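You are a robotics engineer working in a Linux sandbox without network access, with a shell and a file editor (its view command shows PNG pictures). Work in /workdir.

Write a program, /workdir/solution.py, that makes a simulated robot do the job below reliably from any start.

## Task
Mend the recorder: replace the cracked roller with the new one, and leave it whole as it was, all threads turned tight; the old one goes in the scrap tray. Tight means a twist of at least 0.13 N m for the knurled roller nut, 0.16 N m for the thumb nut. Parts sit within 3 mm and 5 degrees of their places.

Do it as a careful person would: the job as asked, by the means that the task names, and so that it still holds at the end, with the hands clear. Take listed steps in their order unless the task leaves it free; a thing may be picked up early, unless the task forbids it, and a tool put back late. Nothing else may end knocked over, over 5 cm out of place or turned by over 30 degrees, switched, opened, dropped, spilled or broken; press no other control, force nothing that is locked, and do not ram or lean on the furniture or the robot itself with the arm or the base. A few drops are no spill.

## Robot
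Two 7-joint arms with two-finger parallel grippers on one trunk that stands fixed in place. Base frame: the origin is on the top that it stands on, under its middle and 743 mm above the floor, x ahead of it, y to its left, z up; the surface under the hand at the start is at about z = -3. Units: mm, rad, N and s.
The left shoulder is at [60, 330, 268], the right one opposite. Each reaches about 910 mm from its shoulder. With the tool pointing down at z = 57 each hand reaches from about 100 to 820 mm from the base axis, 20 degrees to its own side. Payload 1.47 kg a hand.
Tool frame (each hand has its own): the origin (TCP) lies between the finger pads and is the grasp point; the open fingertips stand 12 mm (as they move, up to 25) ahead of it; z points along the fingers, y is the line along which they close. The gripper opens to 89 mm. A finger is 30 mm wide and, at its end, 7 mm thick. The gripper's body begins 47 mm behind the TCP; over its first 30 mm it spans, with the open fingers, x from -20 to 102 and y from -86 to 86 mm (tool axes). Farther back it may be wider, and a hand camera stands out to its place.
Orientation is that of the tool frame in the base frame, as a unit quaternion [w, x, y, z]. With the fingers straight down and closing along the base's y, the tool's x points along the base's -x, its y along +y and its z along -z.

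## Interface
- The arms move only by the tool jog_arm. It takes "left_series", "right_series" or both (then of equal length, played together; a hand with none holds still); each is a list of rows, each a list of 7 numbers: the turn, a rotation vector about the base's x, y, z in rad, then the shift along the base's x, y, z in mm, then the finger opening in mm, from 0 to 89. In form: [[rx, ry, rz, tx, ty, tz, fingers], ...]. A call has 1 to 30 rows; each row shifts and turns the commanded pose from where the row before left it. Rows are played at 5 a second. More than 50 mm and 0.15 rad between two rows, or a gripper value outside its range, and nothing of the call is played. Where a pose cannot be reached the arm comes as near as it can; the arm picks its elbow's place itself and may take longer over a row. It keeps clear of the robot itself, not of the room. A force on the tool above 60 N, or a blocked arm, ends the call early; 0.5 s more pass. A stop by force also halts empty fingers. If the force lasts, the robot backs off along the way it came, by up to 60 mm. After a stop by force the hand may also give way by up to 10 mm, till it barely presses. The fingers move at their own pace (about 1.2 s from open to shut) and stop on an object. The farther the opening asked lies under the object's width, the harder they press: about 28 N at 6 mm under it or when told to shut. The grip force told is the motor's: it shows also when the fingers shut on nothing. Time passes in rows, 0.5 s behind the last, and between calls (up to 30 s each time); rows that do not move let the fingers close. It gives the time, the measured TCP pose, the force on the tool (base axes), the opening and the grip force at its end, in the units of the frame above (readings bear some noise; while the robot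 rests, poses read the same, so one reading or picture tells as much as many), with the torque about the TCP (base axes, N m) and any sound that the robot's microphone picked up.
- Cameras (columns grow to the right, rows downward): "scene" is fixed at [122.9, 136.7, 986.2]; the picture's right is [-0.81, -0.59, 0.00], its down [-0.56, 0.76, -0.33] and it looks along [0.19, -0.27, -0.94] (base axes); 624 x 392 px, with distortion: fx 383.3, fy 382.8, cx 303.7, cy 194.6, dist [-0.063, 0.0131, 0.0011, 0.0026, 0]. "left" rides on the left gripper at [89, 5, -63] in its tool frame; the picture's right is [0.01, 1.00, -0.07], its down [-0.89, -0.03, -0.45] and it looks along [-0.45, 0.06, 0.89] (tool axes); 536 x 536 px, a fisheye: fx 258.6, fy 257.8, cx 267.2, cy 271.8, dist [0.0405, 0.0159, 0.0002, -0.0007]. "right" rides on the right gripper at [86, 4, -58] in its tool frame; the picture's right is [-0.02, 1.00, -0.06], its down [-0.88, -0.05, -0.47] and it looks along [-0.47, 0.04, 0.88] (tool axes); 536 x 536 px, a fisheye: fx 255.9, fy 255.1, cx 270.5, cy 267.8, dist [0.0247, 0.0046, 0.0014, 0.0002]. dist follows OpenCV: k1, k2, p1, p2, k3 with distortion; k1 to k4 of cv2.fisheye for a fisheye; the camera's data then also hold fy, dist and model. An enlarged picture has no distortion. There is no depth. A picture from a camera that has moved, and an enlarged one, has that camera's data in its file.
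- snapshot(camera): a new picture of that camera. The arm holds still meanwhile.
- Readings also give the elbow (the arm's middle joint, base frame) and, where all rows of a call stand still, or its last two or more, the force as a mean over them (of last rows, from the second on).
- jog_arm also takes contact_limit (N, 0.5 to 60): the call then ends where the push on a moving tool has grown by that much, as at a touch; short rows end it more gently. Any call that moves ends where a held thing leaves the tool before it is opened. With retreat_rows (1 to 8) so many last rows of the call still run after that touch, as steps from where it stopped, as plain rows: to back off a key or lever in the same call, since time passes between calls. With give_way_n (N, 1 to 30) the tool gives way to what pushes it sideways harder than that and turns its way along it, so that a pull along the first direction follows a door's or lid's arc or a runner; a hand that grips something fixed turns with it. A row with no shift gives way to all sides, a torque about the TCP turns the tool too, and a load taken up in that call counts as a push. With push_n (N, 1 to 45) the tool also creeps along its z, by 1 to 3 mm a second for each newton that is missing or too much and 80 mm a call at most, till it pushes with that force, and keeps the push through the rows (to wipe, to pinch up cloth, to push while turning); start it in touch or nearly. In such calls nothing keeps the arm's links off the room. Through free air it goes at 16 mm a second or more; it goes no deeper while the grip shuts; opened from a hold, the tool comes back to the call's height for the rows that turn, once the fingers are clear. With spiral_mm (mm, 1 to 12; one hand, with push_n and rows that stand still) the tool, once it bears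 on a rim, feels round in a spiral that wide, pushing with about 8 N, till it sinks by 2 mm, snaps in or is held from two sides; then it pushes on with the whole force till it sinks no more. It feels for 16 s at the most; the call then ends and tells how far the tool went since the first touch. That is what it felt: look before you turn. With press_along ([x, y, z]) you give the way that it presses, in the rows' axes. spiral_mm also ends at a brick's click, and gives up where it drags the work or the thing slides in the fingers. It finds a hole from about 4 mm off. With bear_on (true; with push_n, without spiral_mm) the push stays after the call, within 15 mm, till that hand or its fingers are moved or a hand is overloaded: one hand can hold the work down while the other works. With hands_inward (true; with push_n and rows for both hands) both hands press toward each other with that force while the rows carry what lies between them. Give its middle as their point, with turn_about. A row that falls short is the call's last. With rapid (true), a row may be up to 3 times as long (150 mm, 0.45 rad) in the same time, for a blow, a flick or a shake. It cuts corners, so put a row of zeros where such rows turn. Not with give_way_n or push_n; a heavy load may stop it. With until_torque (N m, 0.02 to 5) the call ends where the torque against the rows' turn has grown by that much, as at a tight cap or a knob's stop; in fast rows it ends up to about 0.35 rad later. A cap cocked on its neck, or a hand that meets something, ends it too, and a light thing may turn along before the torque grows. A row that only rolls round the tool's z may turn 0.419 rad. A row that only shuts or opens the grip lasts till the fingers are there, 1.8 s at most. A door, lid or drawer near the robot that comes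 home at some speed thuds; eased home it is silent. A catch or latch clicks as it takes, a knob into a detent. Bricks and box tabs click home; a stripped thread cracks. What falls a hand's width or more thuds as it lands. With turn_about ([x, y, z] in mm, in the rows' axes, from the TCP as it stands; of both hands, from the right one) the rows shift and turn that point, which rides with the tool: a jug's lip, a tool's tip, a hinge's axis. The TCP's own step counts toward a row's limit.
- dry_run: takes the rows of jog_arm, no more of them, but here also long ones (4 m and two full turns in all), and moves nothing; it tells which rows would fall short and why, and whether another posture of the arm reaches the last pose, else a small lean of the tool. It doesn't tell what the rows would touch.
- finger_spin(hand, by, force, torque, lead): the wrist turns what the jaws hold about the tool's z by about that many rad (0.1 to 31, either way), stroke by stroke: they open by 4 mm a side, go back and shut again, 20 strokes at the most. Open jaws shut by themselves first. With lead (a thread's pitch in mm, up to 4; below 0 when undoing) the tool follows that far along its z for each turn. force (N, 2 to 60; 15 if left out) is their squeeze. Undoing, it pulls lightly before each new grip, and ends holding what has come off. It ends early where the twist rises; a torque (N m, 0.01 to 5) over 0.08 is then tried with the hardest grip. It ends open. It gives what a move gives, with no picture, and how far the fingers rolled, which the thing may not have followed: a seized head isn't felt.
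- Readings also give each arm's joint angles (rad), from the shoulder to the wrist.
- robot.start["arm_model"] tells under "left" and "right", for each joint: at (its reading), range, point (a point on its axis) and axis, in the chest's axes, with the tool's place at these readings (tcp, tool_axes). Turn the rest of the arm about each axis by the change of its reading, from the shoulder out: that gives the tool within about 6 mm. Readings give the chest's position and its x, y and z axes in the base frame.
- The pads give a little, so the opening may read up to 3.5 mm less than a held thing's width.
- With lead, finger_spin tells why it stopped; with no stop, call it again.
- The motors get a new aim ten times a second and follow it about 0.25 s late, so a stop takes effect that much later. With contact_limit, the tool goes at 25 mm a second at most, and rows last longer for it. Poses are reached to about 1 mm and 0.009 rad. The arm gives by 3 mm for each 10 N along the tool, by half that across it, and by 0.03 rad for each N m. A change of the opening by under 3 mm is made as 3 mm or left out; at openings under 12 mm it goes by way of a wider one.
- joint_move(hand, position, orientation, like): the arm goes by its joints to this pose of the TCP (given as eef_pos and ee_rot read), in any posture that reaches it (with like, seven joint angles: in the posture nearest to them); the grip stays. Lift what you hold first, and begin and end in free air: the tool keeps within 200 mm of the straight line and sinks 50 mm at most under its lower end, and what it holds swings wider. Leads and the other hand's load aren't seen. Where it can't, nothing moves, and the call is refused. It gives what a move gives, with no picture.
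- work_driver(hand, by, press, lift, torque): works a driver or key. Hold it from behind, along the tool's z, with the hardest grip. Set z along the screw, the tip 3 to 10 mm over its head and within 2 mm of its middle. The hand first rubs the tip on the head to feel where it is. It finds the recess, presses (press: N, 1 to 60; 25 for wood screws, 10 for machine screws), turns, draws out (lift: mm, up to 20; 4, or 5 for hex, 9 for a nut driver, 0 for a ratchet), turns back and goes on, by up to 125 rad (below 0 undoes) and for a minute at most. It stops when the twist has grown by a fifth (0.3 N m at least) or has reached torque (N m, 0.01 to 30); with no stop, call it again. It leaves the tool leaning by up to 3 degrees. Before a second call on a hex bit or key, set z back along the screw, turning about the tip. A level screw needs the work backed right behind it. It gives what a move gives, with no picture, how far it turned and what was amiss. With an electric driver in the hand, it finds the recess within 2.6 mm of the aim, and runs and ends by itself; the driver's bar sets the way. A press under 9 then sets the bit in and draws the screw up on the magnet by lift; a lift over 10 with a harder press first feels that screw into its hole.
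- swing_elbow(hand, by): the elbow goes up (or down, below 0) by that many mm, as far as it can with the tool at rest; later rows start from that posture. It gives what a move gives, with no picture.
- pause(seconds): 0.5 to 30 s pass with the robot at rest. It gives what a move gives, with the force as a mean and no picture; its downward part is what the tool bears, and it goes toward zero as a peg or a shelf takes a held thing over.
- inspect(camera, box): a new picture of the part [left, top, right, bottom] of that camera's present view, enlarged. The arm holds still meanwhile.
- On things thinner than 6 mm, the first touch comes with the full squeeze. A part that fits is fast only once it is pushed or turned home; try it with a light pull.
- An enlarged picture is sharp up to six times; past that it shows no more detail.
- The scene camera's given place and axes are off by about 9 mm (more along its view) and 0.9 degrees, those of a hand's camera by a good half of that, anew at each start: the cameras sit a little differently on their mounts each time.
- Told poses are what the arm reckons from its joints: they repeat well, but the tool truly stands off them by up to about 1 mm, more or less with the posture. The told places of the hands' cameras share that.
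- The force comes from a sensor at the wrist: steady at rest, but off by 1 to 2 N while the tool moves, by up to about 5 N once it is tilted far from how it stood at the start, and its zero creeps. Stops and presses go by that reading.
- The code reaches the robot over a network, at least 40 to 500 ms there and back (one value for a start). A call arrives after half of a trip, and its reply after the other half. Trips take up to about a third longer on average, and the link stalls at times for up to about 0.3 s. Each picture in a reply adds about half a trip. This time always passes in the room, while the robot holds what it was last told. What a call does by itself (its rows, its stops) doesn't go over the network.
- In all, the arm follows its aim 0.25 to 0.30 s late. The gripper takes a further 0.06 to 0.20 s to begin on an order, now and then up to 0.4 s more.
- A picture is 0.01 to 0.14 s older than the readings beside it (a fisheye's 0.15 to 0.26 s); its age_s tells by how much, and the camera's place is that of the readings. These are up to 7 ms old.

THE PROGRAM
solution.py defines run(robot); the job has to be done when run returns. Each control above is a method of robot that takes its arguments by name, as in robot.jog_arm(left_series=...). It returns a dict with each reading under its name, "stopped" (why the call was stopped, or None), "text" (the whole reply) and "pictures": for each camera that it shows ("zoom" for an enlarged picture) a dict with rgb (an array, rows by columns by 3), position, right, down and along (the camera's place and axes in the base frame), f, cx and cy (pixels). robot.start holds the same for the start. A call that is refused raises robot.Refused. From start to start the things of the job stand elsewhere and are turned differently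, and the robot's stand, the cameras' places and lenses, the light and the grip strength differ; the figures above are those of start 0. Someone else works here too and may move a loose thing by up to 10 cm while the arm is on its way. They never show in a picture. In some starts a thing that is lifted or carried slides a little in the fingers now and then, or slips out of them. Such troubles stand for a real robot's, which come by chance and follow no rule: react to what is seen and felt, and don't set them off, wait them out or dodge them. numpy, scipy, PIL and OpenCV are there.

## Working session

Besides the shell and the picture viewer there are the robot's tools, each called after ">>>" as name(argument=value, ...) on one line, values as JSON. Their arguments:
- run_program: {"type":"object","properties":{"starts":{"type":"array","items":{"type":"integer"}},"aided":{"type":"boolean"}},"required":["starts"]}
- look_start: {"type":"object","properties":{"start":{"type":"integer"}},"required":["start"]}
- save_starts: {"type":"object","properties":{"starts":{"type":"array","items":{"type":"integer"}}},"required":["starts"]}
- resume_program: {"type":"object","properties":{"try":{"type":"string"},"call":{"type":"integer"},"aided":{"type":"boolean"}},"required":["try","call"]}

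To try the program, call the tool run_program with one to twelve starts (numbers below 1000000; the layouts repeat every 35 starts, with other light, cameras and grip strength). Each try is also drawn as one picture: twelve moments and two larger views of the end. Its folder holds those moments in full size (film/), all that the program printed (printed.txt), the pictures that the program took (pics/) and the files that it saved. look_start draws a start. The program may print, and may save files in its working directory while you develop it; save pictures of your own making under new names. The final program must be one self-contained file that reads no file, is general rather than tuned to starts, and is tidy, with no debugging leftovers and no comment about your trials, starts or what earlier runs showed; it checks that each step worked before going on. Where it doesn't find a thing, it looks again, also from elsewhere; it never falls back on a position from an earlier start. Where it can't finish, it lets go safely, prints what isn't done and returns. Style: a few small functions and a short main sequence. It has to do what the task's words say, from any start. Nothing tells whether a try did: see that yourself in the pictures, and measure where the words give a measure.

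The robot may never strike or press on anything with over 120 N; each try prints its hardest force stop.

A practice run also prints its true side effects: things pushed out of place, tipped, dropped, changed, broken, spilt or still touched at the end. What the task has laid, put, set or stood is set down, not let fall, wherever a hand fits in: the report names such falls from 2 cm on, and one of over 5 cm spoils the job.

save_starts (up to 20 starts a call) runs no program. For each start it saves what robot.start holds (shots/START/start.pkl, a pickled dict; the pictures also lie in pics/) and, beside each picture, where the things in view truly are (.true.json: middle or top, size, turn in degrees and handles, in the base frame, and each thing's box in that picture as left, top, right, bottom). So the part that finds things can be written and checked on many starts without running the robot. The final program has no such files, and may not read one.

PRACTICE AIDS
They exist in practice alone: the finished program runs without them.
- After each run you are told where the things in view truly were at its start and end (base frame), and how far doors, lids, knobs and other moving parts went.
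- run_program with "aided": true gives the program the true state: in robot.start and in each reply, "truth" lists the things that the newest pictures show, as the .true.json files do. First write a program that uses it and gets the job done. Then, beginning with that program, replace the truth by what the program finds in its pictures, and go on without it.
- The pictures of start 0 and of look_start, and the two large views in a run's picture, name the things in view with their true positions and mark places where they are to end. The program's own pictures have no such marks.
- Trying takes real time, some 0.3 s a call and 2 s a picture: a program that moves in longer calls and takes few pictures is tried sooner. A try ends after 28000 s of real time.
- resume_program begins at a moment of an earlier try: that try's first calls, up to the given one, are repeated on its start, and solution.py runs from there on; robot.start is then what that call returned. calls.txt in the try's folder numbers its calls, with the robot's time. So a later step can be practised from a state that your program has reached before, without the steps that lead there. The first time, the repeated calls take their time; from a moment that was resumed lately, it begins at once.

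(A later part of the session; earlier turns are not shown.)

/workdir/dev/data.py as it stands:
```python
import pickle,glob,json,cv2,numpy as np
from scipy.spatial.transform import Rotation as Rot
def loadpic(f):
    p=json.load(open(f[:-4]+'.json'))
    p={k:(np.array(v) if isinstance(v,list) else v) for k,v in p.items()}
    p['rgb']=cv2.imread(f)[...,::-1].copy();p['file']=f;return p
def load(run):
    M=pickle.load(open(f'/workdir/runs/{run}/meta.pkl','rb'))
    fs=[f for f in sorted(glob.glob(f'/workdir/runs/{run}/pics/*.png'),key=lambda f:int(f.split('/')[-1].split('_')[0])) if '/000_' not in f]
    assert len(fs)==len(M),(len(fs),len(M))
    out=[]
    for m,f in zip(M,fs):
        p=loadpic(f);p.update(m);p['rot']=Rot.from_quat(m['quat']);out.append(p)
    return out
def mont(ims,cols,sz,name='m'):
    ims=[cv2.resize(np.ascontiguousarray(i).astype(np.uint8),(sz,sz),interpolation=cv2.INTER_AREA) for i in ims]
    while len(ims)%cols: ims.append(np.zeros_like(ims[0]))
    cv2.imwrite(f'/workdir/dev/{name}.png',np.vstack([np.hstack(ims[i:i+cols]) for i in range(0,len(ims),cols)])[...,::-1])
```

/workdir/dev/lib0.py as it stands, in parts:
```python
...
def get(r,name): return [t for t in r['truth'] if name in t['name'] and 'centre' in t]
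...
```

View /workdir/dev/m.png

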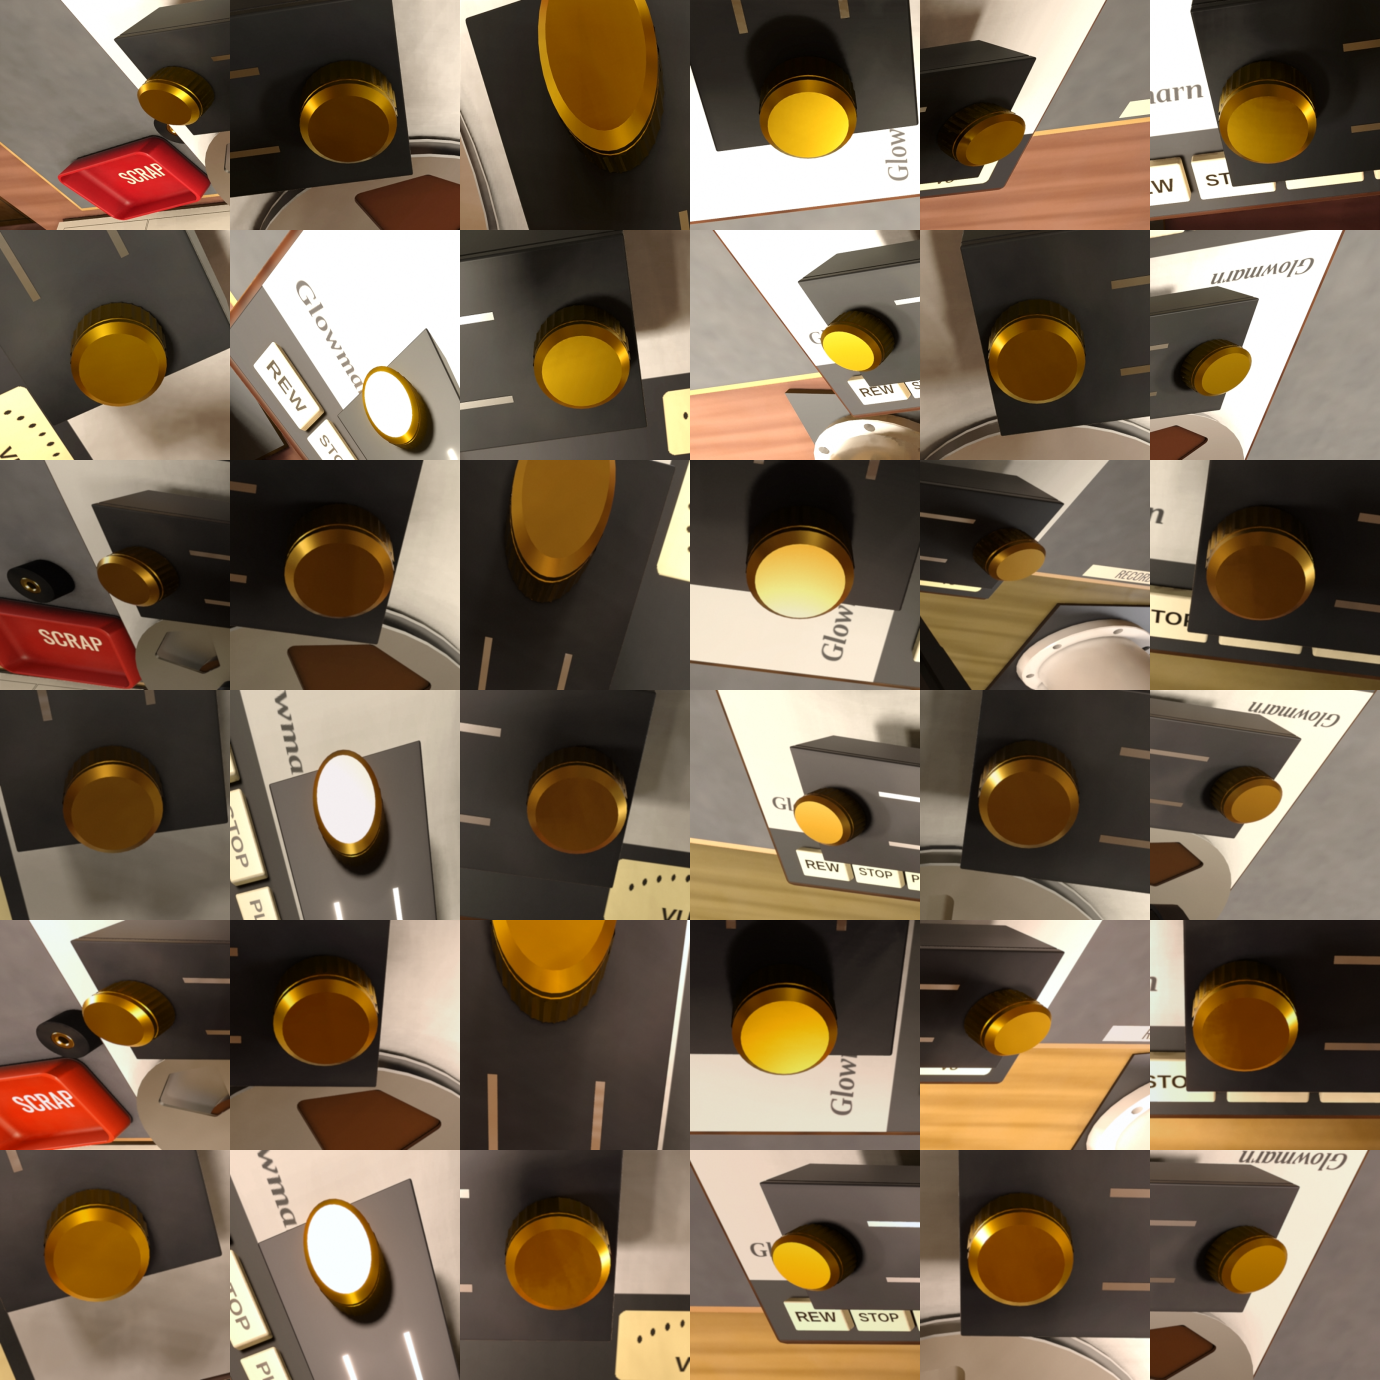

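```bash
cd /workdir; cat > dev/vis.py <<'E'
import numpy as np, cv2
from itertools import product
from scipy import ndimage
from scipy.optimize import least_squares
from scipy.spatial.transform import Rotation as Rot
def unit(v): return v/np.linalg.norm(v,axis=-1,keepdims=True)
class View:
    def __init__(s,p,pos,rot,fix=np.zeros(6)):
        s.p=p;s.pos=pos;s.rot=rot;s.fields={};s.rgb=p['rgb'];s.mount(fix)
    def mount(s,fix):
        s.eye=s.p['position']+s.rot.apply(fix[:3])
        s.axes=Rot.from_rotvec(s.rot.apply(fix[3:])).apply([s.p['right'],s.p['down'],s.p['along']]);return s
    def project(s,P):
        p=s.p;q=(P-s.eye)@s.axes.T
        if p.get('model')=='fisheye':
            r=np.hypot(q[...,0],q[...,1])+1e-9;th=np.arctan2(r,q[...,2])
            k=th*np.polyval([*p['dist'][::-1],1],th**2)/r
        else: k=1/np.maximum(q[...,2],1)
        return q[...,:2]*k[...,None]*[p['f'],p.get('fy',p['f'])]+[p['cx'],p['cy']]
    def edges(s,blur):
        if blur not in s.fields:
            im=cv2.GaussianBlur(np.sqrt(s.rgb.astype(np.float32)+8),(0,0),blur)
            gy,gx=np.gradient(im,axis=(0,1));g=(gx+1j*gy)*blur
            e=(np.abs(g)**2).sum(-1)
            s.fields[blur]=(g*g).sum(-1)/np.sqrt((e+1e-9)*(cv2.GaussianBlur(e,(0,0),2.5*blur)*3+0.08**2))
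        return s.fields[blur]
    def score(s,P,T,blur):
        uv=s.project(P);t=(s.project(P+0.1*T)-uv)@[1,1j]
        f=ndimage.map_coordinates(s.edges(blur),[uv[...,1],uv[...,0]],order=1)
        return -(f*np.conj(t*t)).real/(np.abs(t)**2+1e-12)
def rings(spec,to_eye,n=48):
    P=[];T=[]
    a=np.arctan2(to_eye[1],to_eye[0])
    for r,d,arc in spec:
        t=a+np.linspace(-1,1,int(n*arc))*np.pi*arc
        P.append(np.c_[r*np.cos(t),r*np.sin(t),-d+0*t]);T.append(np.c_[-np.sin(t),np.cos(t),0*t])
    return np.vstack(P),np.vstack(T)
def fit(v,P,T,c,reach,extra=()):
    c=np.array(c,float);px=np.linalg.norm(v.project(c+v.axes[0])-v.project(c))
    def ev(poses,mm):
        R=Rot.from_rotvec(poses[:,3:]).as_matrix().transpose(0,2,1)
        return v.score(P@R+poses[:,None,:3],T@R,max(0.8,round(mm*px,1))).mean(1)
    g=np.arange(-reach,reach+.01,0.5)
    poses=np.r_[c,0,0,0]+np.array([[x,y,0,0,0,0] for x in g for y in g])
    pose=poses[ev(poses,.45).argmax()]
    D=np.array([[1,0,0,0,0,0],[0,1,0,0,0,0],*extra]);O=np.array(list(product((0,-1,1),repeat=len(D))))@D
    for mm in (.4,.2,.1):
        for st in (mm,mm/3):
            for _ in range(15):
                sc=ev(pose+st*O,mm);i=sc.argmax();pose=pose+st*O[i]
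                if i==0:break
    return pose,sc.max()
def draw(v,P,pose,im=None,col=(0,255,0)):
    im=v.rgb.copy() if im is None else im
    for u in v.project(Rot.from_rotvec(pose[3:]).apply(P)+pose[:3]): cv2.circle(im,tuple(int(np.clip(x,-1e4,1e4)*16) for x in u),18,col,-1,cv2.LINE_AA,4)
    return im
def adjust(obs,nuts):
    def res(x):
        out=[x[:3]/5*.1,x[3:6]/.01*.1]
        for v,k,uv in obs:
            p=x[6:].reshape(2,3)[k];v.mount(x[:6])
            out.append((v.project(p)-uv)/np.linalg.norm(v.project(p+v.axes[0])-v.project(p)))
        return np.concatenate(out)
    r=least_squares(res,np.r_[np.zeros(6),np.ravel(nuts)],loss='soft_l1',f_scale=.2,x_scale=[1]*3+[.01]*3+[1]*6)
    return r.x[:6],r.x[6:].reshape(2,3),r.fun[6:].reshape(-1,2)
E
cat > dev/t_cal.py <<'E'
import sys;sys.path.insert(0,'dev')
from data import *;from vis import *
np.set_printoptions(precision=2,suppress=True,linewidth=200)
OUT={}
for s in (1,2,3,4,5,6,8,11,13,15,26,32):
    D=load(f'013_start{s}')
    for side in('left','right'):
        Z=[p for p in D if p['kind']=='zoom' and p['tag']=='cal' and p['side']==side]
        T=np.array([Z[0]['at'],Z[1]['at']]);nuts=T.copy();fix=np.zeros(6)
        V=[(View(p,p['pos'],p['rot']),i%2) for i,p in enumerate(Z) if i!=2]
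        for reach in(12,2):
            k=np.linalg.norm(nuts[1]-nuts[0])/145;obs=[];sc=[]
            for v,i in V:
                v.mount(fix);P,Tn=rings([(9.2*k,0,1),(11.2*k,2*k,1)],v.eye-nuts[i])
                pose,q=fit(v,P,Tn,nuts[i],reach,[np.r_[unit(nuts[i]-v.eye)*10,0,0,0]] if reach>5 else [])
                obs.append((v,i,v.project(pose[:3])));sc.append(q)
            fix,nuts,r=adjust(obs,nuts)
        print(s,side,fix[:3],np.degrees(fix[3:]),(nuts-T).ravel(),'res %.2f %.2f'%(np.sqrt((r**2).mean()),np.abs(r).max()),'sc %.2f %.2f'%(min(sc),max(sc)),'d %.1f'%(k*145))
        OUT[s,side]=fix,nuts
pickle.dump(OUT,open('dev/cal13.pkl','wb'))
E
time python3 dev/t_cal.py
```

```text
1 left [-1.4  -1.81 -0.7 ] [ 0.35  0.28 -0.21] [ 0.08 -0.55  1.89  0.19 -0.5   1.92] res 0.24 0.60 sc 0.33 0.48 d 153.7
1 right [-1.98  2.24 -1.78] [-0.13  0.09  0.38] [-0.17 -0.87 -3.42  0.67 -0.5  -3.44] res 0.40 1.34 sc 0.14 0.50 d 153.9
2 left [-0.24  3.55  9.36] [ 0.01 -0.72 -0.41] [ 0.51 -0.2  -5.79  0.57 -0.53 -6.22] res 0.22 0.51 sc 0.33 0.45 d 138.8
2 right [-7.66  2.77  0.65] [-0.09  2.75  0.79] [ -1.37  -0.03 -20.48   1.19  -1.72  -3.71] res 1.81 6.63 sc 0.06 0.55 d 139.7
3 left [7.69 0.97 0.75] [ 0.96  0.58 -0.24] [ -0.66  -0.45 -10.46  -0.32  -0.09 -10.23] res 0.32 0.78 sc 0.35 0.52 d 148.1
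3 right [ 5.11 -2.44 -1.25] [ 0.62 -0.47 -0.2 ] [-0.51 -0.27 -1.28  0.13 -0.72 -1.48] res 0.24 0.76 sc 0.24 0.47 d 147.6
4 left [ 1.46  1.93 -4.48] [-0.31  0.06 -0.29] [ 0.36  0.33 -0.69  0.03 -0.37 -0.35] res 0.17 0.36 sc 0.35 0.46 d 141.3
4 right [-4.01  2.59  5.12] [0.2  0.12 0.  ] [-0.11  0.25 -4.27 -0.27 -0.16 -4.43] res 0.46 1.21 sc 0.30 0.46 d 141.3
5 left [2.84 3.78 2.04] [-0.22  0.22  0.2 ] [ -0.01  -0.04 -11.57   0.24   0.13 -11.57] res 0.09 0.21 sc 0.33 0.63 d 144.5
5 right [-5.25 -1.87  0.58] [ 0.51  0.11 -0.04] [ 0.01  0.07 -1.77  0.28 -0.21 -2.01] res 0.14 0.33 sc 0.27 0.44 d 144.3
6 left [-4.98 -4.45  4.57] [ 0.36  0.71 -0.57] [ 0.55 -0.42  2.54  0.11 -0.77  2.77] res 0.19 0.50 sc 0.32 0.43 d 136.9
6 right [-2.95 -3.43 -2.68] [-0.06 -0.16  0.  ] [ 0.75 -0.28 10.39  0.79 -0.83 10.45] res 0.21 0.49 sc 0.30 0.40 d 136.8
8 left [-4.74 -0.73 -2.21] [-0.07  0.32 -0.05] [ 0.07  0.54  2.33 -0.43 -0.05  2.12] res 0.21 0.42 sc 0.31 0.45 d 155.2
8 right [ 6.11  3.04 -2.33] [-0.27 -0.52  0.16] [-0.26  0.5   2.49 -0.57 -0.    2.66] res 0.18 0.54 sc 0.26 0.39 d 155.4
11 left [ 5.78  3.59 -5.52] [-0.06  0.07  0.15] [-0.23  0.36  6.    0.38  0.11  6.59] res 0.21 0.48 sc 0.29 0.41 d 149.3
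11 right [ 4.4  -0.84  0.88] [ 0.4   0.24 -0.43] [-0.41 -0.01  0.63  0.13  0.36  0.65] res 0.50 1.83 sc 0.31 0.41 d 149.6
13 left [-7.71 -4.62 -0.92] [-0.44  0.09 -0.6 ] [-0.19  0.55  7.18  0.54 -0.36  7.51] res 0.22 0.49 sc 0.34 0.44 d 140.2
13 right [1.79 0.3  1.23] [0.34 0.52 0.29] [-0.93  0.54 -4.65  0.48 -1.02 -4.62] res 0.34 0.88 sc 0.26 0.46 d 140.7
15 left [-6.64  1.35  8.95] [-0.06  0.53  0.02] [ 0.19 -0.45  1.34 -0.46 -0.29  1.21] res 0.32 0.82 sc 0.34 0.55 d 140.3
15 right [ 2.25 -1.74  2.28] [0.25 0.42 0.04] [-0.16 -0.92 -2.07 -0.98 -0.79 -2.49] res 0.22 0.50 sc 0.32 0.43 d 140.4
26 left [-1.46 -2.43  1.12] [ 0.08  0.12 -0.31] [ 0.15  0.18  2.3   0.2  -0.75  2.63] res 0.24 0.69 sc 0.29 0.46 d 147.8
26 right [-3.27  2.59  1.15] [ 0.08  0.24 -0.04] [-0.29  0.28  1.78 -0.73 -0.19  1.36] res 0.18 0.44 sc 0.33 0.52 d 148.1
32 left [-4.59  5.25 -3.17] [ 0.57  0.08 -0.09] [ 0.05  0.22  9.13  0.07 -0.19  8.65] res 0.16 0.42 sc 0.31 0.53 d 142.0
32 right [-6.19  0.07 -2.84] [-0.35  0.46 -0.09] [ 0.06  0.25  3.72 -0.24 -0.18  3.2 ] res 0.21 0.54 sc 0.33 0.46 d 141.8
real	1m17.062s
user	1m15.049s
sys	0m1.778s
```

```bash
cd /workdir; ls; ls dev runs; cat dev/lib0.py; cat dev/vis.py; cat dev/coarse.py; cat dev/data.py; cat dev/t_cal.py
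```

```text
dev
pics
runs
shots
solution.py
start0
dev:
cal13.pkl
coarse.py
data.py
lib0.py
m.png
m0.png
m1.png
mont.py
summ.py
t_cal.py
vis.py

runs:
003_start0
004_start0
005_start0
006_start0
007_start0
008_start0
009_start0
010_start0
011_start0
012_start0
013_start1
013_start11
013_start13
013_start15
013_start2
013_start26
013_start3
013_start32
013_start4
013_start5
013_start6
013_start8
import numpy as np, cv2, pickle, time
from scipy.spatial.transform import Rotation as Rot
def tip_ahead(op):
    return 12+np.sqrt(55**2-(op/2-9.035)**2)-42.039
def down(yaw):
    return Rot.from_euler('z',yaw)*Rot.from_quat([0,1,0,0])
class Hand:
    def __init__(s,robot,side):
        s.robot=robot;s.side=side;s.r=robot.start
        if side+'_eef_pos' not in s.r: s.r=robot.pause(seconds=0.5)
        s.cmd=min(89,s.opening) if s.r[side+'_grip_force']<5 else 0
        s.aim=s.pos;s.aimrot=s.rot
    def g(s,k): return s.r[s.side+'_'+k]
    pos=property(lambda s:np.array(s.g('eef_pos')))
    rot=property(lambda s:Rot.from_quat(np.roll(s.g('ee_rot'),-1)))
    opening=property(lambda s:s.g('opening'))
    force=property(lambda s:np.array(s.g('wrist_force')))
    j7=property(lambda s:s.g('joint angles')[6])
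    @property
    def yaw(s):
        x=s.rot.apply([-1,0,0]);a=np.arctan2(x[1],x[0])
        g=-2.3-s.j7 if s.side=='right' else 2.3+s.j7
        return g+(a-g+np.pi)%(2*np.pi)-np.pi
    def log(s,tag=''):
        r=s.r
        extra=[l for l in r['text'].split('\n') if not l.startswith(('t:','left_','right_','chest','right joints','left joints'))]
        print(tag,'t',r['t'],'p',s.pos,'aim',(s.aim-s.pos).round(1),'yaw %.1f'%np.degrees(s.yaw),'z',s.rot.apply([0,0,1])[:2].round(3),'op',s.opening,s.g('grip_force'),'F',s.force,'M',s.g('moment'),'j7',s.j7,[e[:150] for e in extra] or '')
    def jog(s,rows,**k):
        s.r=s.robot.jog_arm(**{s.side+'_series':[[float(x) for x in r] for r in rows]},**k);s.cmd=rows[-1][6]
        for r in rows:
            s.aim=s.aim+r[3:6];s.aimrot=Rot.from_rotvec(r[:3])*s.aimrot
        if s.r['stopped'] or 'push_n' in k or 'give_way_n' in k or np.linalg.norm(s.aim-s.pos)>4: s.aim=s.pos;s.aimrot=s.rot
        elif np.linalg.norm(s.force)<1.5:
            s.aim+=0.3*(s.pos-s.aim);s.aimrot=Rot.from_rotvec(0.3*(s.rot*s.aimrot.inv()).as_rotvec())*s.aimrot
        return s.r
    def go(s,p,yaw=None,op=None,step=45,hold=0,rot=None,**k):
        op=s.cmd if op is None else op
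        if yaw is not None and abs(yaw-s.yaw)>1.0: s.roll(s.yaw-yaw,op)
        d=np.array(p,float)-s.aim
        if rot is None: rot=down(s.yaw if yaw is None else yaw)
        rv=(rot*s.aimrot.inv()).as_rotvec()
        n=int(max(1,min(28,np.ceil(np.linalg.norm(d)/step)),np.ceil(np.linalg.norm(rv)/0.14)))
        return s.jog([[*(rv/n),*(d/n),op]]*n+[[0]*6+[op]]*hold,**k)
    def z(s,z,**k): return s.go([*s.aim[:2],z],**k)
    def roll(s,by,op,lead=0,rate=0.41,**k):
        n=int(np.ceil(abs(by)/rate));ax=s.aimrot.apply([0,0,1])
        s.jog([[*(ax*by/n),0,0,-lead*by/n/6.283,op]]*n,**k)
    def grip(s,op): return s.jog([[0]*6+[op]])
    def spin(s,**k):
        s.r=s.robot.finger_spin(hand=s.side,**k);s.aim=s.pos;s.aimrot=s.rot;s.cmd=s.opening;return s.r
    def zoom(s,p,half):
        q=s.rot.inv().apply(np.array(p)-s.pos)-s.cam[0];q=s.cam[1]@q
        th=np.arctan2(np.hypot(*q[:2]),q[2]);uv=np.array(s.cam[3:5])+s.cam[2]*th*q[:2]/np.hypot(*q[:2])
        h=max(40,half/np.linalg.norm(q)*s.cam[2])
        r=s.robot.inspect(camera=s.side,box=[int(np.clip(v,0,535)) for v in (*(uv-h),*(uv+h))]);rec(s,'zoom',p,r);return r
    def snap(s):
        r=s.robot.snapshot(camera=s.side);p=r['pictures'][s.side];R=s.rot.inv()
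        s.cam=(R.apply(p['position']-s.pos),R.apply([p['right'],p['down'],p['along']]),p['f'],p['cx'],p['cy']);rec(s,'snap',None,r);return r
def truth(r,names=None):
    for t in r.get('truth',[]):
        if t['name'] not in('leaflet','recorder work board','scrap tray') and 'size' in t and (names is None or any(n in t['name'] for n in names)): print('     ',*[v for k,v in t.items() if k!='box'])
def get(r,name): return [t for t in r['truth'] if name in t['name'] and 'centre' in t]
def undo(H,op,first=6):
    for i in range(14):
        H.grip(0)
        H.roll(-2.85-H.j7,0,1)
        if i>=first:
            H.log('undone')
            H.jog([[0,0,0,0,0,2,0]]*4,contact_limit=4);H.log('pull')
            if not H.r['stopped']: break
        H.grip(op)
        H.roll(2.85-H.j7,op)

META=[];TAG=['']
def rec(s,kind,p,r):
    META.append(dict(tag=TAG[0],side=s.side,kind=kind,at=p,pos=s.pos,quat=s.rot.as_quat(),op=s.opening,truth=r.get('truth')))
    pickle.dump(META,open('meta.pkl','wb'))
import numpy as np, cv2
from itertools import product
from scipy import ndimage
from scipy.optimize import least_squares
from scipy.spatial.transform import Rotation as Rot
def unit(v): return v/np.linalg.norm(v,axis=-1,keepdims=True)
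class View:
    def __init__(s,p,pos,rot,fix=np.zeros(6)):
        s.p=p;s.pos=pos;s.rot=rot;s.fields={};s.rgb=p['rgb'];s.mount(fix)
    def mount(s,fix):
        s.eye=s.p['position']+s.rot.apply(fix[:3])
        s.axes=Rot.from_rotvec(s.rot.apply(fix[3:])).apply([s.p['right'],s.p['down'],s.p['along']]);return s
    def project(s,P):
        p=s.p;q=(P-s.eye)@s.axes.T
        if p.get('model')=='fisheye':
            r=np.hypot(q[...,0],q[...,1])+1e-9;th=np.arctan2(r,q[...,2])
            k=th*np.polyval([*p['dist'][::-1],1],th**2)/r
        else: k=1/np.maximum(q[...,2],1)
        return q[...,:2]*k[...,None]*[p['f'],p.get('fy',p['f'])]+[p['cx'],p['cy']]
    def edges(s,blur):
        if blur not in s.fields:
            im=cv2.GaussianBlur(np.sqrt(s.rgb.astype(np.float32)+8),(0,0),blur)
            gy,gx=np.gradient(im,axis=(0,1));g=(gx+1j*gy)*blur
            e=(np.abs(g)**2).sum(-1)
            s.fields[blur]=(g*g).sum(-1)/np.sqrt((e+1e-9)*(cv2.GaussianBlur(e,(0,0),2.5*blur)*3+0.08**2))
        return s.fields[blur]
    def score(s,P,T,blur):
        uv=s.project(P);t=(s.project(P+0.1*T)-uv)@[1,1j]
        f=ndimage.map_coordinates(s.edges(blur),[uv[...,1],uv[...,0]],order=1)
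        return -(f*np.conj(t*t)).real/(np.abs(t)**2+1e-12)
def rings(spec,to_eye,n=48):
    P=[];T=[]
    a=np.arctan2(to_eye[1],to_eye[0])
    for r,d,arc in spec:
        t=a+np.linspace(-1,1,int(n*arc))*np.pi*arc
        P.append(np.c_[r*np.cos(t),r*np.sin(t),-d+0*t]);T.append(np.c_[-np.sin(t),np.cos(t),0*t])
    return np.vstack(P),np.vstack(T)
def fit(v,P,T,c,reach,extra=()):
    c=np.array(c,float);px=np.linalg.norm(v.project(c+v.axes[0])-v.project(c))
    def ev(poses,mm):
        R=Rot.from_rotvec(poses[:,3:]).as_matrix().transpose(0,2,1)
        return v.score(P@R+poses[:,None,:3],T@R,max(0.8,round(mm*px,1))).mean(1)
    g=np.arange(-reach,reach+.01,0.5)
    poses=np.r_[c,0,0,0]+np.array([[x,y,0,0,0,0] for x in g for y in g])
    pose=poses[ev(poses,.45).argmax()]
    D=np.array([[1,0,0,0,0,0],[0,1,0,0,0,0],*extra]);O=np.array(list(product((0,-1,1),repeat=len(D))))@D
    for mm in (.4,.2,.1):
        for st in (mm,mm/3):
            for _ in range(15):
                sc=ev(pose+st*O,mm);i=sc.argmax();pose=pose+st*O[i]
                if i==0:break
    return pose,sc.max()
def draw(v,P,pose,im=None,col=(0,255,0)):
    im=v.rgb.copy() if im is None else im
    for u in v.project(Rot.from_rotvec(pose[3:]).apply(P)+pose[:3]): cv2.circle(im,tuple(int(np.clip(x,-1e4,1e4)*16) for x in u),18,col,-1,cv2.LINE_AA,4)
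    return im
def adjust(obs,nuts):
    def res(x):
        out=[x[:3]/5*.1,x[3:6]/.01*.1]
        for v,k,uv in obs:
            p=x[6:].reshape(2,3)[k];v.mount(x[:6])
            out.append((v.project(p)-uv)/np.linalg.norm(v.project(p+v.axes[0])-v.project(p)))
        return np.concatenate(out)
    r=least_squares(res,np.r_[np.zeros(6),np.ravel(nuts)],loss='soft_l1',f_scale=.2,x_scale=[1]*3+[.01]*3+[1]*6)
    return r.x[:6],r.x[6:].reshape(2,3),r.fun[6:].reshape(-1,2)
import numpy as np, cv2
from scipy import ndimage
from itertools import combinations
def project(p,P):
    q=(P-p['position'])@np.array([p['right'],p['down'],p['along']]).T
    if p.get('model')=='fisheye':
        r=np.hypot(q[...,0],q[...,1])+1e-9;th=np.arctan2(r,q[...,2])
        k=th*np.polyval([*p['dist'][::-1],1],th**2)/r
    else: k=1/np.maximum(q[...,2],1)
    return q[...,:2]*k[...,None]*[p['f'],p.get('fy',p['f'])]+[p['cx'],p['cy']]
def ortho(p,c,half,z,res=1.0):
    t=np.arange(-half,half,res)
    P=np.stack(np.broadcast_arrays(c[0]+t[:,None],c[1]+t[None],z),-1)
    uv=project(p,P).astype(np.float32)
    return cv2.remap(p['rgb'],uv,None,cv2.INTER_LINEAR).astype(np.float32),P
def ring(im,a,b):
    t=np.arange(-int(b),int(b)+1);r=np.hypot(t[:,None],t);k=((r>=a)&(r<=b)).astype(np.float32)
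    return cv2.filter2D(im,-1,k/k.sum())
def find_nuts(p):
    im,P=ortho(p,p['position'],330,130,1.5)
    y=(im[...,1]-im[...,2])/(im.sum(-1)+15)
    sc=ring(y,0,6)-ring(y,10,14)
    pk=np.argwhere((sc==ndimage.maximum_filter(sc,15))&(sc>0.05))
    out=[]
    for a,b in combinations(pk,2):
        if a[1]>b[1]:a,b=b,a
        d=(b-a)*1.5
        if not 125<np.hypot(*d)<165: continue
        mid=(a+np.linspace(.25,.75,12)[:,None]*(b-a)).round().astype(int)
        ym=y[tuple(mid.T)]
        out.append((min(sc[tuple(a)],sc[tuple(b)])-np.ptp(ym),P[tuple(a)],P[tuple(b)]))
    return sorted(out,key=lambda o:-o[0])
if __name__=='__main__':
    import pickle,json
    for s in range(40):
        d=pickle.load(open(f'shots/{s}/start.pkl','rb'))
        T=[t for t in json.load(open(f'shots/{s}/pics/000_left.true.json'))['things'] if t['name']=='thumb nut']
        T=np.array(sorted([t['centre'] for t in T],key=lambda c:c[1]))
        line=f'{s:2d}'
        for c in('left','right'):
            o=find_nuts(d['pictures'][c])
            line+=f'   {c} {d["pictures"][c]["rgb"].mean():.0f} '+(f'{o[0][0]:.2f} next {o[1][0] if len(o)>1 else 0:.2f} err {np.abs(np.array(o[0][1:])-T)[:,:2].max():.0f}' if o else 'none')
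        print(line)
import pickle,glob,json,cv2,numpy as np
from scipy.spatial.transform import Rotation as Rot
def loadpic(f):
    p=json.load(open(f[:-4]+'.json'))
    p={k:(np.array(v) if isinstance(v,list) else v) for k,v in p.items()}
    p['rgb']=cv2.imread(f)[...,::-1].copy();p['file']=f;return p
def load(run):
    M=pickle.load(open(f'/workdir/runs/{run}/meta.pkl','rb'))
    fs=[f for f in sorted(glob.glob(f'/workdir/runs/{run}/pics/*.png'),key=lambda f:int(f.split('/')[-1].split('_')[0])) if '/000_' not in f]
    assert len(fs)==len(M),(len(fs),len(M))
    out=[]
    for m,f in zip(M,fs):
        p=loadpic(f);p.update(m);p['rot']=Rot.from_quat(m['quat']);out.append(p)
    return out
def mont(ims,cols,sz,name='m'):
    ims=[cv2.resize(np.ascontiguousarray(i).astype(np.uint8),(sz,sz),interpolation=cv2.INTER_AREA) for i in ims]
    while len(ims)%cols: ims.append(np.zeros_like(ims[0]))
    cv2.imwrite(f'/workdir/dev/{name}.png',np.vstack([np.hstack(ims[i:i+cols]) for i in range(0,len(ims),cols)])[...,::-1])
import sys;sys.path.insert(0,'dev')
from data import *;from vis import *
np.set_printoptions(precision=2,suppress=True,linewidth=200)
OUT={}
for s in (1,2,3,4,5,6,8,11,13,15,26,32):
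    D=load(f'013_start{s}')
    for side in('left','right'):
        Z=[p for p in D if p['kind']=='zoom' and p['tag']=='cal' and p['side']==side]
        T=np.array([Z[0]['at'],Z[1]['at']]);nuts=T.copy();fix=np.zeros(6)
        V=[(View(p,p['pos'],p['rot']),i%2) for i,p in enumerate(Z) if i!=2]
        for reach in(12,2):
            k=np.linalg.norm(nuts[1]-nuts[0])/145;obs=[];sc=[]
            for v,i in V:
                v.mount(fix);P,Tn=rings([(9.2*k,0,1),(11.2*k,2*k,1)],v.eye-nuts[i])
                pose,q=fit(v,P,Tn,nuts[i],reach,[np.r_[unit(nuts[i]-v.eye)*10,0,0,0]] if reach>5 else [])
                obs.append((v,i,v.project(pose[:3])));sc.append(q)
            fix,nuts,r=adjust(obs,nuts)
        print(s,side,fix[:3],np.degrees(fix[3:]),(nuts-T).ravel(),'res %.2f %.2f'%(np.sqrt((r**2).mean()),np.abs(r).max()),'sc %.2f %.2f'%(min(sc),max(sc)),'d %.1f'%(k*145))
        OUT[s,side]=fix,nuts
pickle.dump(OUT,open('dev/cal13.pkl','wb'))
```

```bash
cd /workdir; cat solution.py | sed -n '75,220p'
```

```text
def rec(s,kind,p,r):
    META.append(dict(tag=TAG[0],side=s.side,kind=kind,at=p,pos=s.pos,quat=s.rot.as_quat(),op=s.opening,truth=r.get('truth')))
    pickle.dump(META,open('meta.pkl','wb'))
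def run(robot):
    t0=time.time()
    L=Hand(robot,'left');H=Hand(robot,'right')
    nuts=[np.array([*t['centre'][:2],t['foot_top_z'][1]]) for t in sorted(get(robot.start,'thumb nut'),key=lambda t:t['centre'][1])]
    H.go([380,-300,330],0)
    for G,sg in((L,1),(H,-1)):
        TAG[0]='survey';G.go([380,60,330],0,40);G.snap()
        TAG[0]='cal'
        near,far=nuts[::-sg]
        for n,dz,yaws in((near,60,(0,1,2)),(far,100,(2.8,2,0))):
            for y in yaws:
                G.go(n+[0,0,dz],sg*y*np.pi/2,89);G.log('cal')
                for m in nuts: G.zoom(m,25)
                G.snap()
        G.go(far+[0,0,35],0,0);G.z(far[2]+18,contact_limit=3,step=1.5);G.log('touch');print(far)
        G.z(far[2]+32);G.z(far[2]+18,contact_limit=3,step=1.5);G.log('touch')
        G.z(250)
        if sg==1:G.go([330,420,330],0)
    TAG[0]='mat'
    H.go([430,-200,250],0,44);r=H.snap();truth(r);print(get(r,'tray'))
    for i in range(2):
        r=H.snap()
        n=get(r,'new roller')[0];tr=get(r,'tray')[0]
        c=np.array(n['centre']);d=np.array(tr['centre'])-c
        H.go([c[0],c[1],150],0,44)
        r=H.snap();n=get(r,'new roller')[0];c=np.array(n['centre']);truth(r,['new'])
        H.go([c[0],c[1],150],0,44);H.z(85);TAG[0]='new';H.zoom(c,25)
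        H.z(n['foot_top_z'][0]+4+25,contact_limit=3);H.grip(0);H.log('new');truth(H.r,['new'])
        H.z(180);H.log('up');truth(H.r,['new'])
        H.go([c[0]-30,c[1]+100,180],-1.5);H.log('go');truth(H.r,['new'])
        TAG[0]='held';H.zoom(H.pos-[0,0,20],22)
        H.go([c[0],c[1],180],0);H.log('back');truth(H.r,['new'])
        H.z(60);H.log('low');truth(H.r,['new'])
        H.z(25,contact_limit=3,step=2);H.log('set');H.grip(44);truth(H.r,['new']);H.z(150)
    print('real',time.time()-t0)
```

View /workdir/start0/pics/000_scene.png

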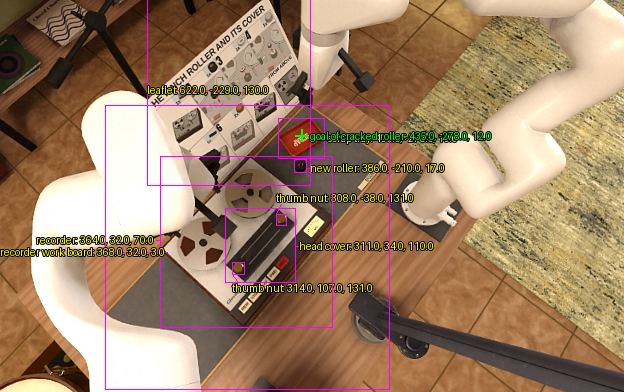

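```bash
cd /workdir; for r in 006 007 008 009 010 011 012; do echo $r $(ls runs/${r}_start0/pics/*.png | xargs -n1 basename | tr '\n' ' '); done; cat shots/0/pics/000_left.true.json | python3 -c "import json,sys; d=json.load(sys.stdin); [print(t) for t in d['things']]; print(d.keys())"
```

```text
006 088_right.png 137_right.png 138_zoom.png 139_zoom.png 142_right.png 146_right.png
007 138_right.png 139_zoom.png 148_right.png 149_zoom.png 150_zoom.png 154_right.png 157_right.png
008 173_right.png 174_zoom.png 175_zoom.png 179_right.png 180_zoom.png 181_zoom.png 183_right.png 184_zoom.png 185_zoom.png
009 240_right.png 241_zoom.png 242_zoom.png 248_right.png 250_zoom.png 258_right.png 259_zoom.png 260_zoom.png 267_right.png 268_zoom.png 275_right.png 276_zoom.png 277_zoom.png 284_right.png 287_right.png 288_zoom.png 293_right.png 294_zoom.png 295_zoom.png
010 302_right.png 303_zoom.png 306_right.png 307_zoom.png 311_right.png 312_zoom.png 354_right.png 355_zoom.png 360_right.png 361_zoom.png
011 375_right.png 376_zoom.png 391_right.png 396_right.png 402_right.png 407_right.png 412_right.png 418_right.png 423_right.png 429_right.png 457_right.png
012 463_right.png
{'name': 'new roller', 'centre': [386.0, -210.0, 17.0], 'size': [32.0, 32.0, 17.0], 'yaw': -66.0, 'tilt': 0, 'foot_top_z': [8.0, 25.0], 'box': [73, 203, 94, 225]}
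{'name': 'head cover', 'centre': [311.0, 34.0, 110.0], 'size': [173.0, 54.0, 27.0], 'yaw': -92.0, 'tilt': 0, 'foot_top_z': [97.0, 124.0], 'box': [122, 131, 277, 194]}
{'name': 'thumb nut', 'centre': [314.0, 107.0, 131.0], 'size': [23.0, 23.0, 13.0], 'yaw': -92.0, 'tilt': 0, 'foot_top_z': [124.0, 137.0], 'box': [252, 153, 273, 174]}
{'name': 'thumb nut', 'centre': [308.0, -38.0, 131.0], 'size': [23.0, 23.0, 13.0], 'yaw': -92.0, 'tilt': 0, 'foot_top_z': [124.0, 137.0], 'box': [126, 153, 151, 176]}
{'name': 'scrap tray', 'top': [435.0, -278.0, 12.0], 'size': [101.0, 69.0], 'yaw': 72.0}
{'name': 'scrap tray', 'centre': [435.0, -278.0, 19.0], 'size': [111.0, 78.0, 22.0], 'yaw': 72.0, 'tilt': 0, 'foot_top_z': [8.0, 30.0], 'box': [33, 212, 88, 268]}
{'name': 'recorder', 'centre': [364.0, 32.0, 70.0], 'size': [327.0, 276.0, 124.0], 'yaw': -92.0, 'tilt': 0, 'foot_top_z': [8.0, 132.0], 'box': [77, 89, 338, 284]}
{'name': 'leaflet', 'centre': [622.0, -229.0, 130.0], 'size': [420.0, 193.0, 265.0], 'yaw': -92.0, 'tilt': 0, 'foot_top_z': [-3.0, 262.0], 'box': [-36, 275, 212, 469]}
{'name': 'recorder work board', 'centre': [368.0, 32.0, 3.0], 'size': [827.0, 301.0, 11.0], 'yaw': -92.0, 'tilt': 0, 'foot_top_z': [-3.0, 8.0], 'box': [-12, 100, 459, 277]}
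dict_keys(['time_s', 'things'])
```

```bash
cd /workdir; cat > /tmp/a.py <<'E'
import sys;sys.path.insert(0,'dev')
from data import *
ims=[]
for s in (1,3,15,32):
    D=load(f'013_start{s}')
    ims.append([p for p in D if p['tag']=='survey'][0]['rgb'])
    ims.append([p for p in D if p['tag']=='mat'][0]['rgb'])
    ims.append([p for p in D if p['tag']=='new' and p['kind']=='zoom'][-1]['rgb'])
    ims.append([p for p in D if p['tag']=='held' and p['kind']=='zoom'][-1]['rgb'])
mont(ims,4,380)
E
python3 /tmp/a.py
```

```text
(no output)
```

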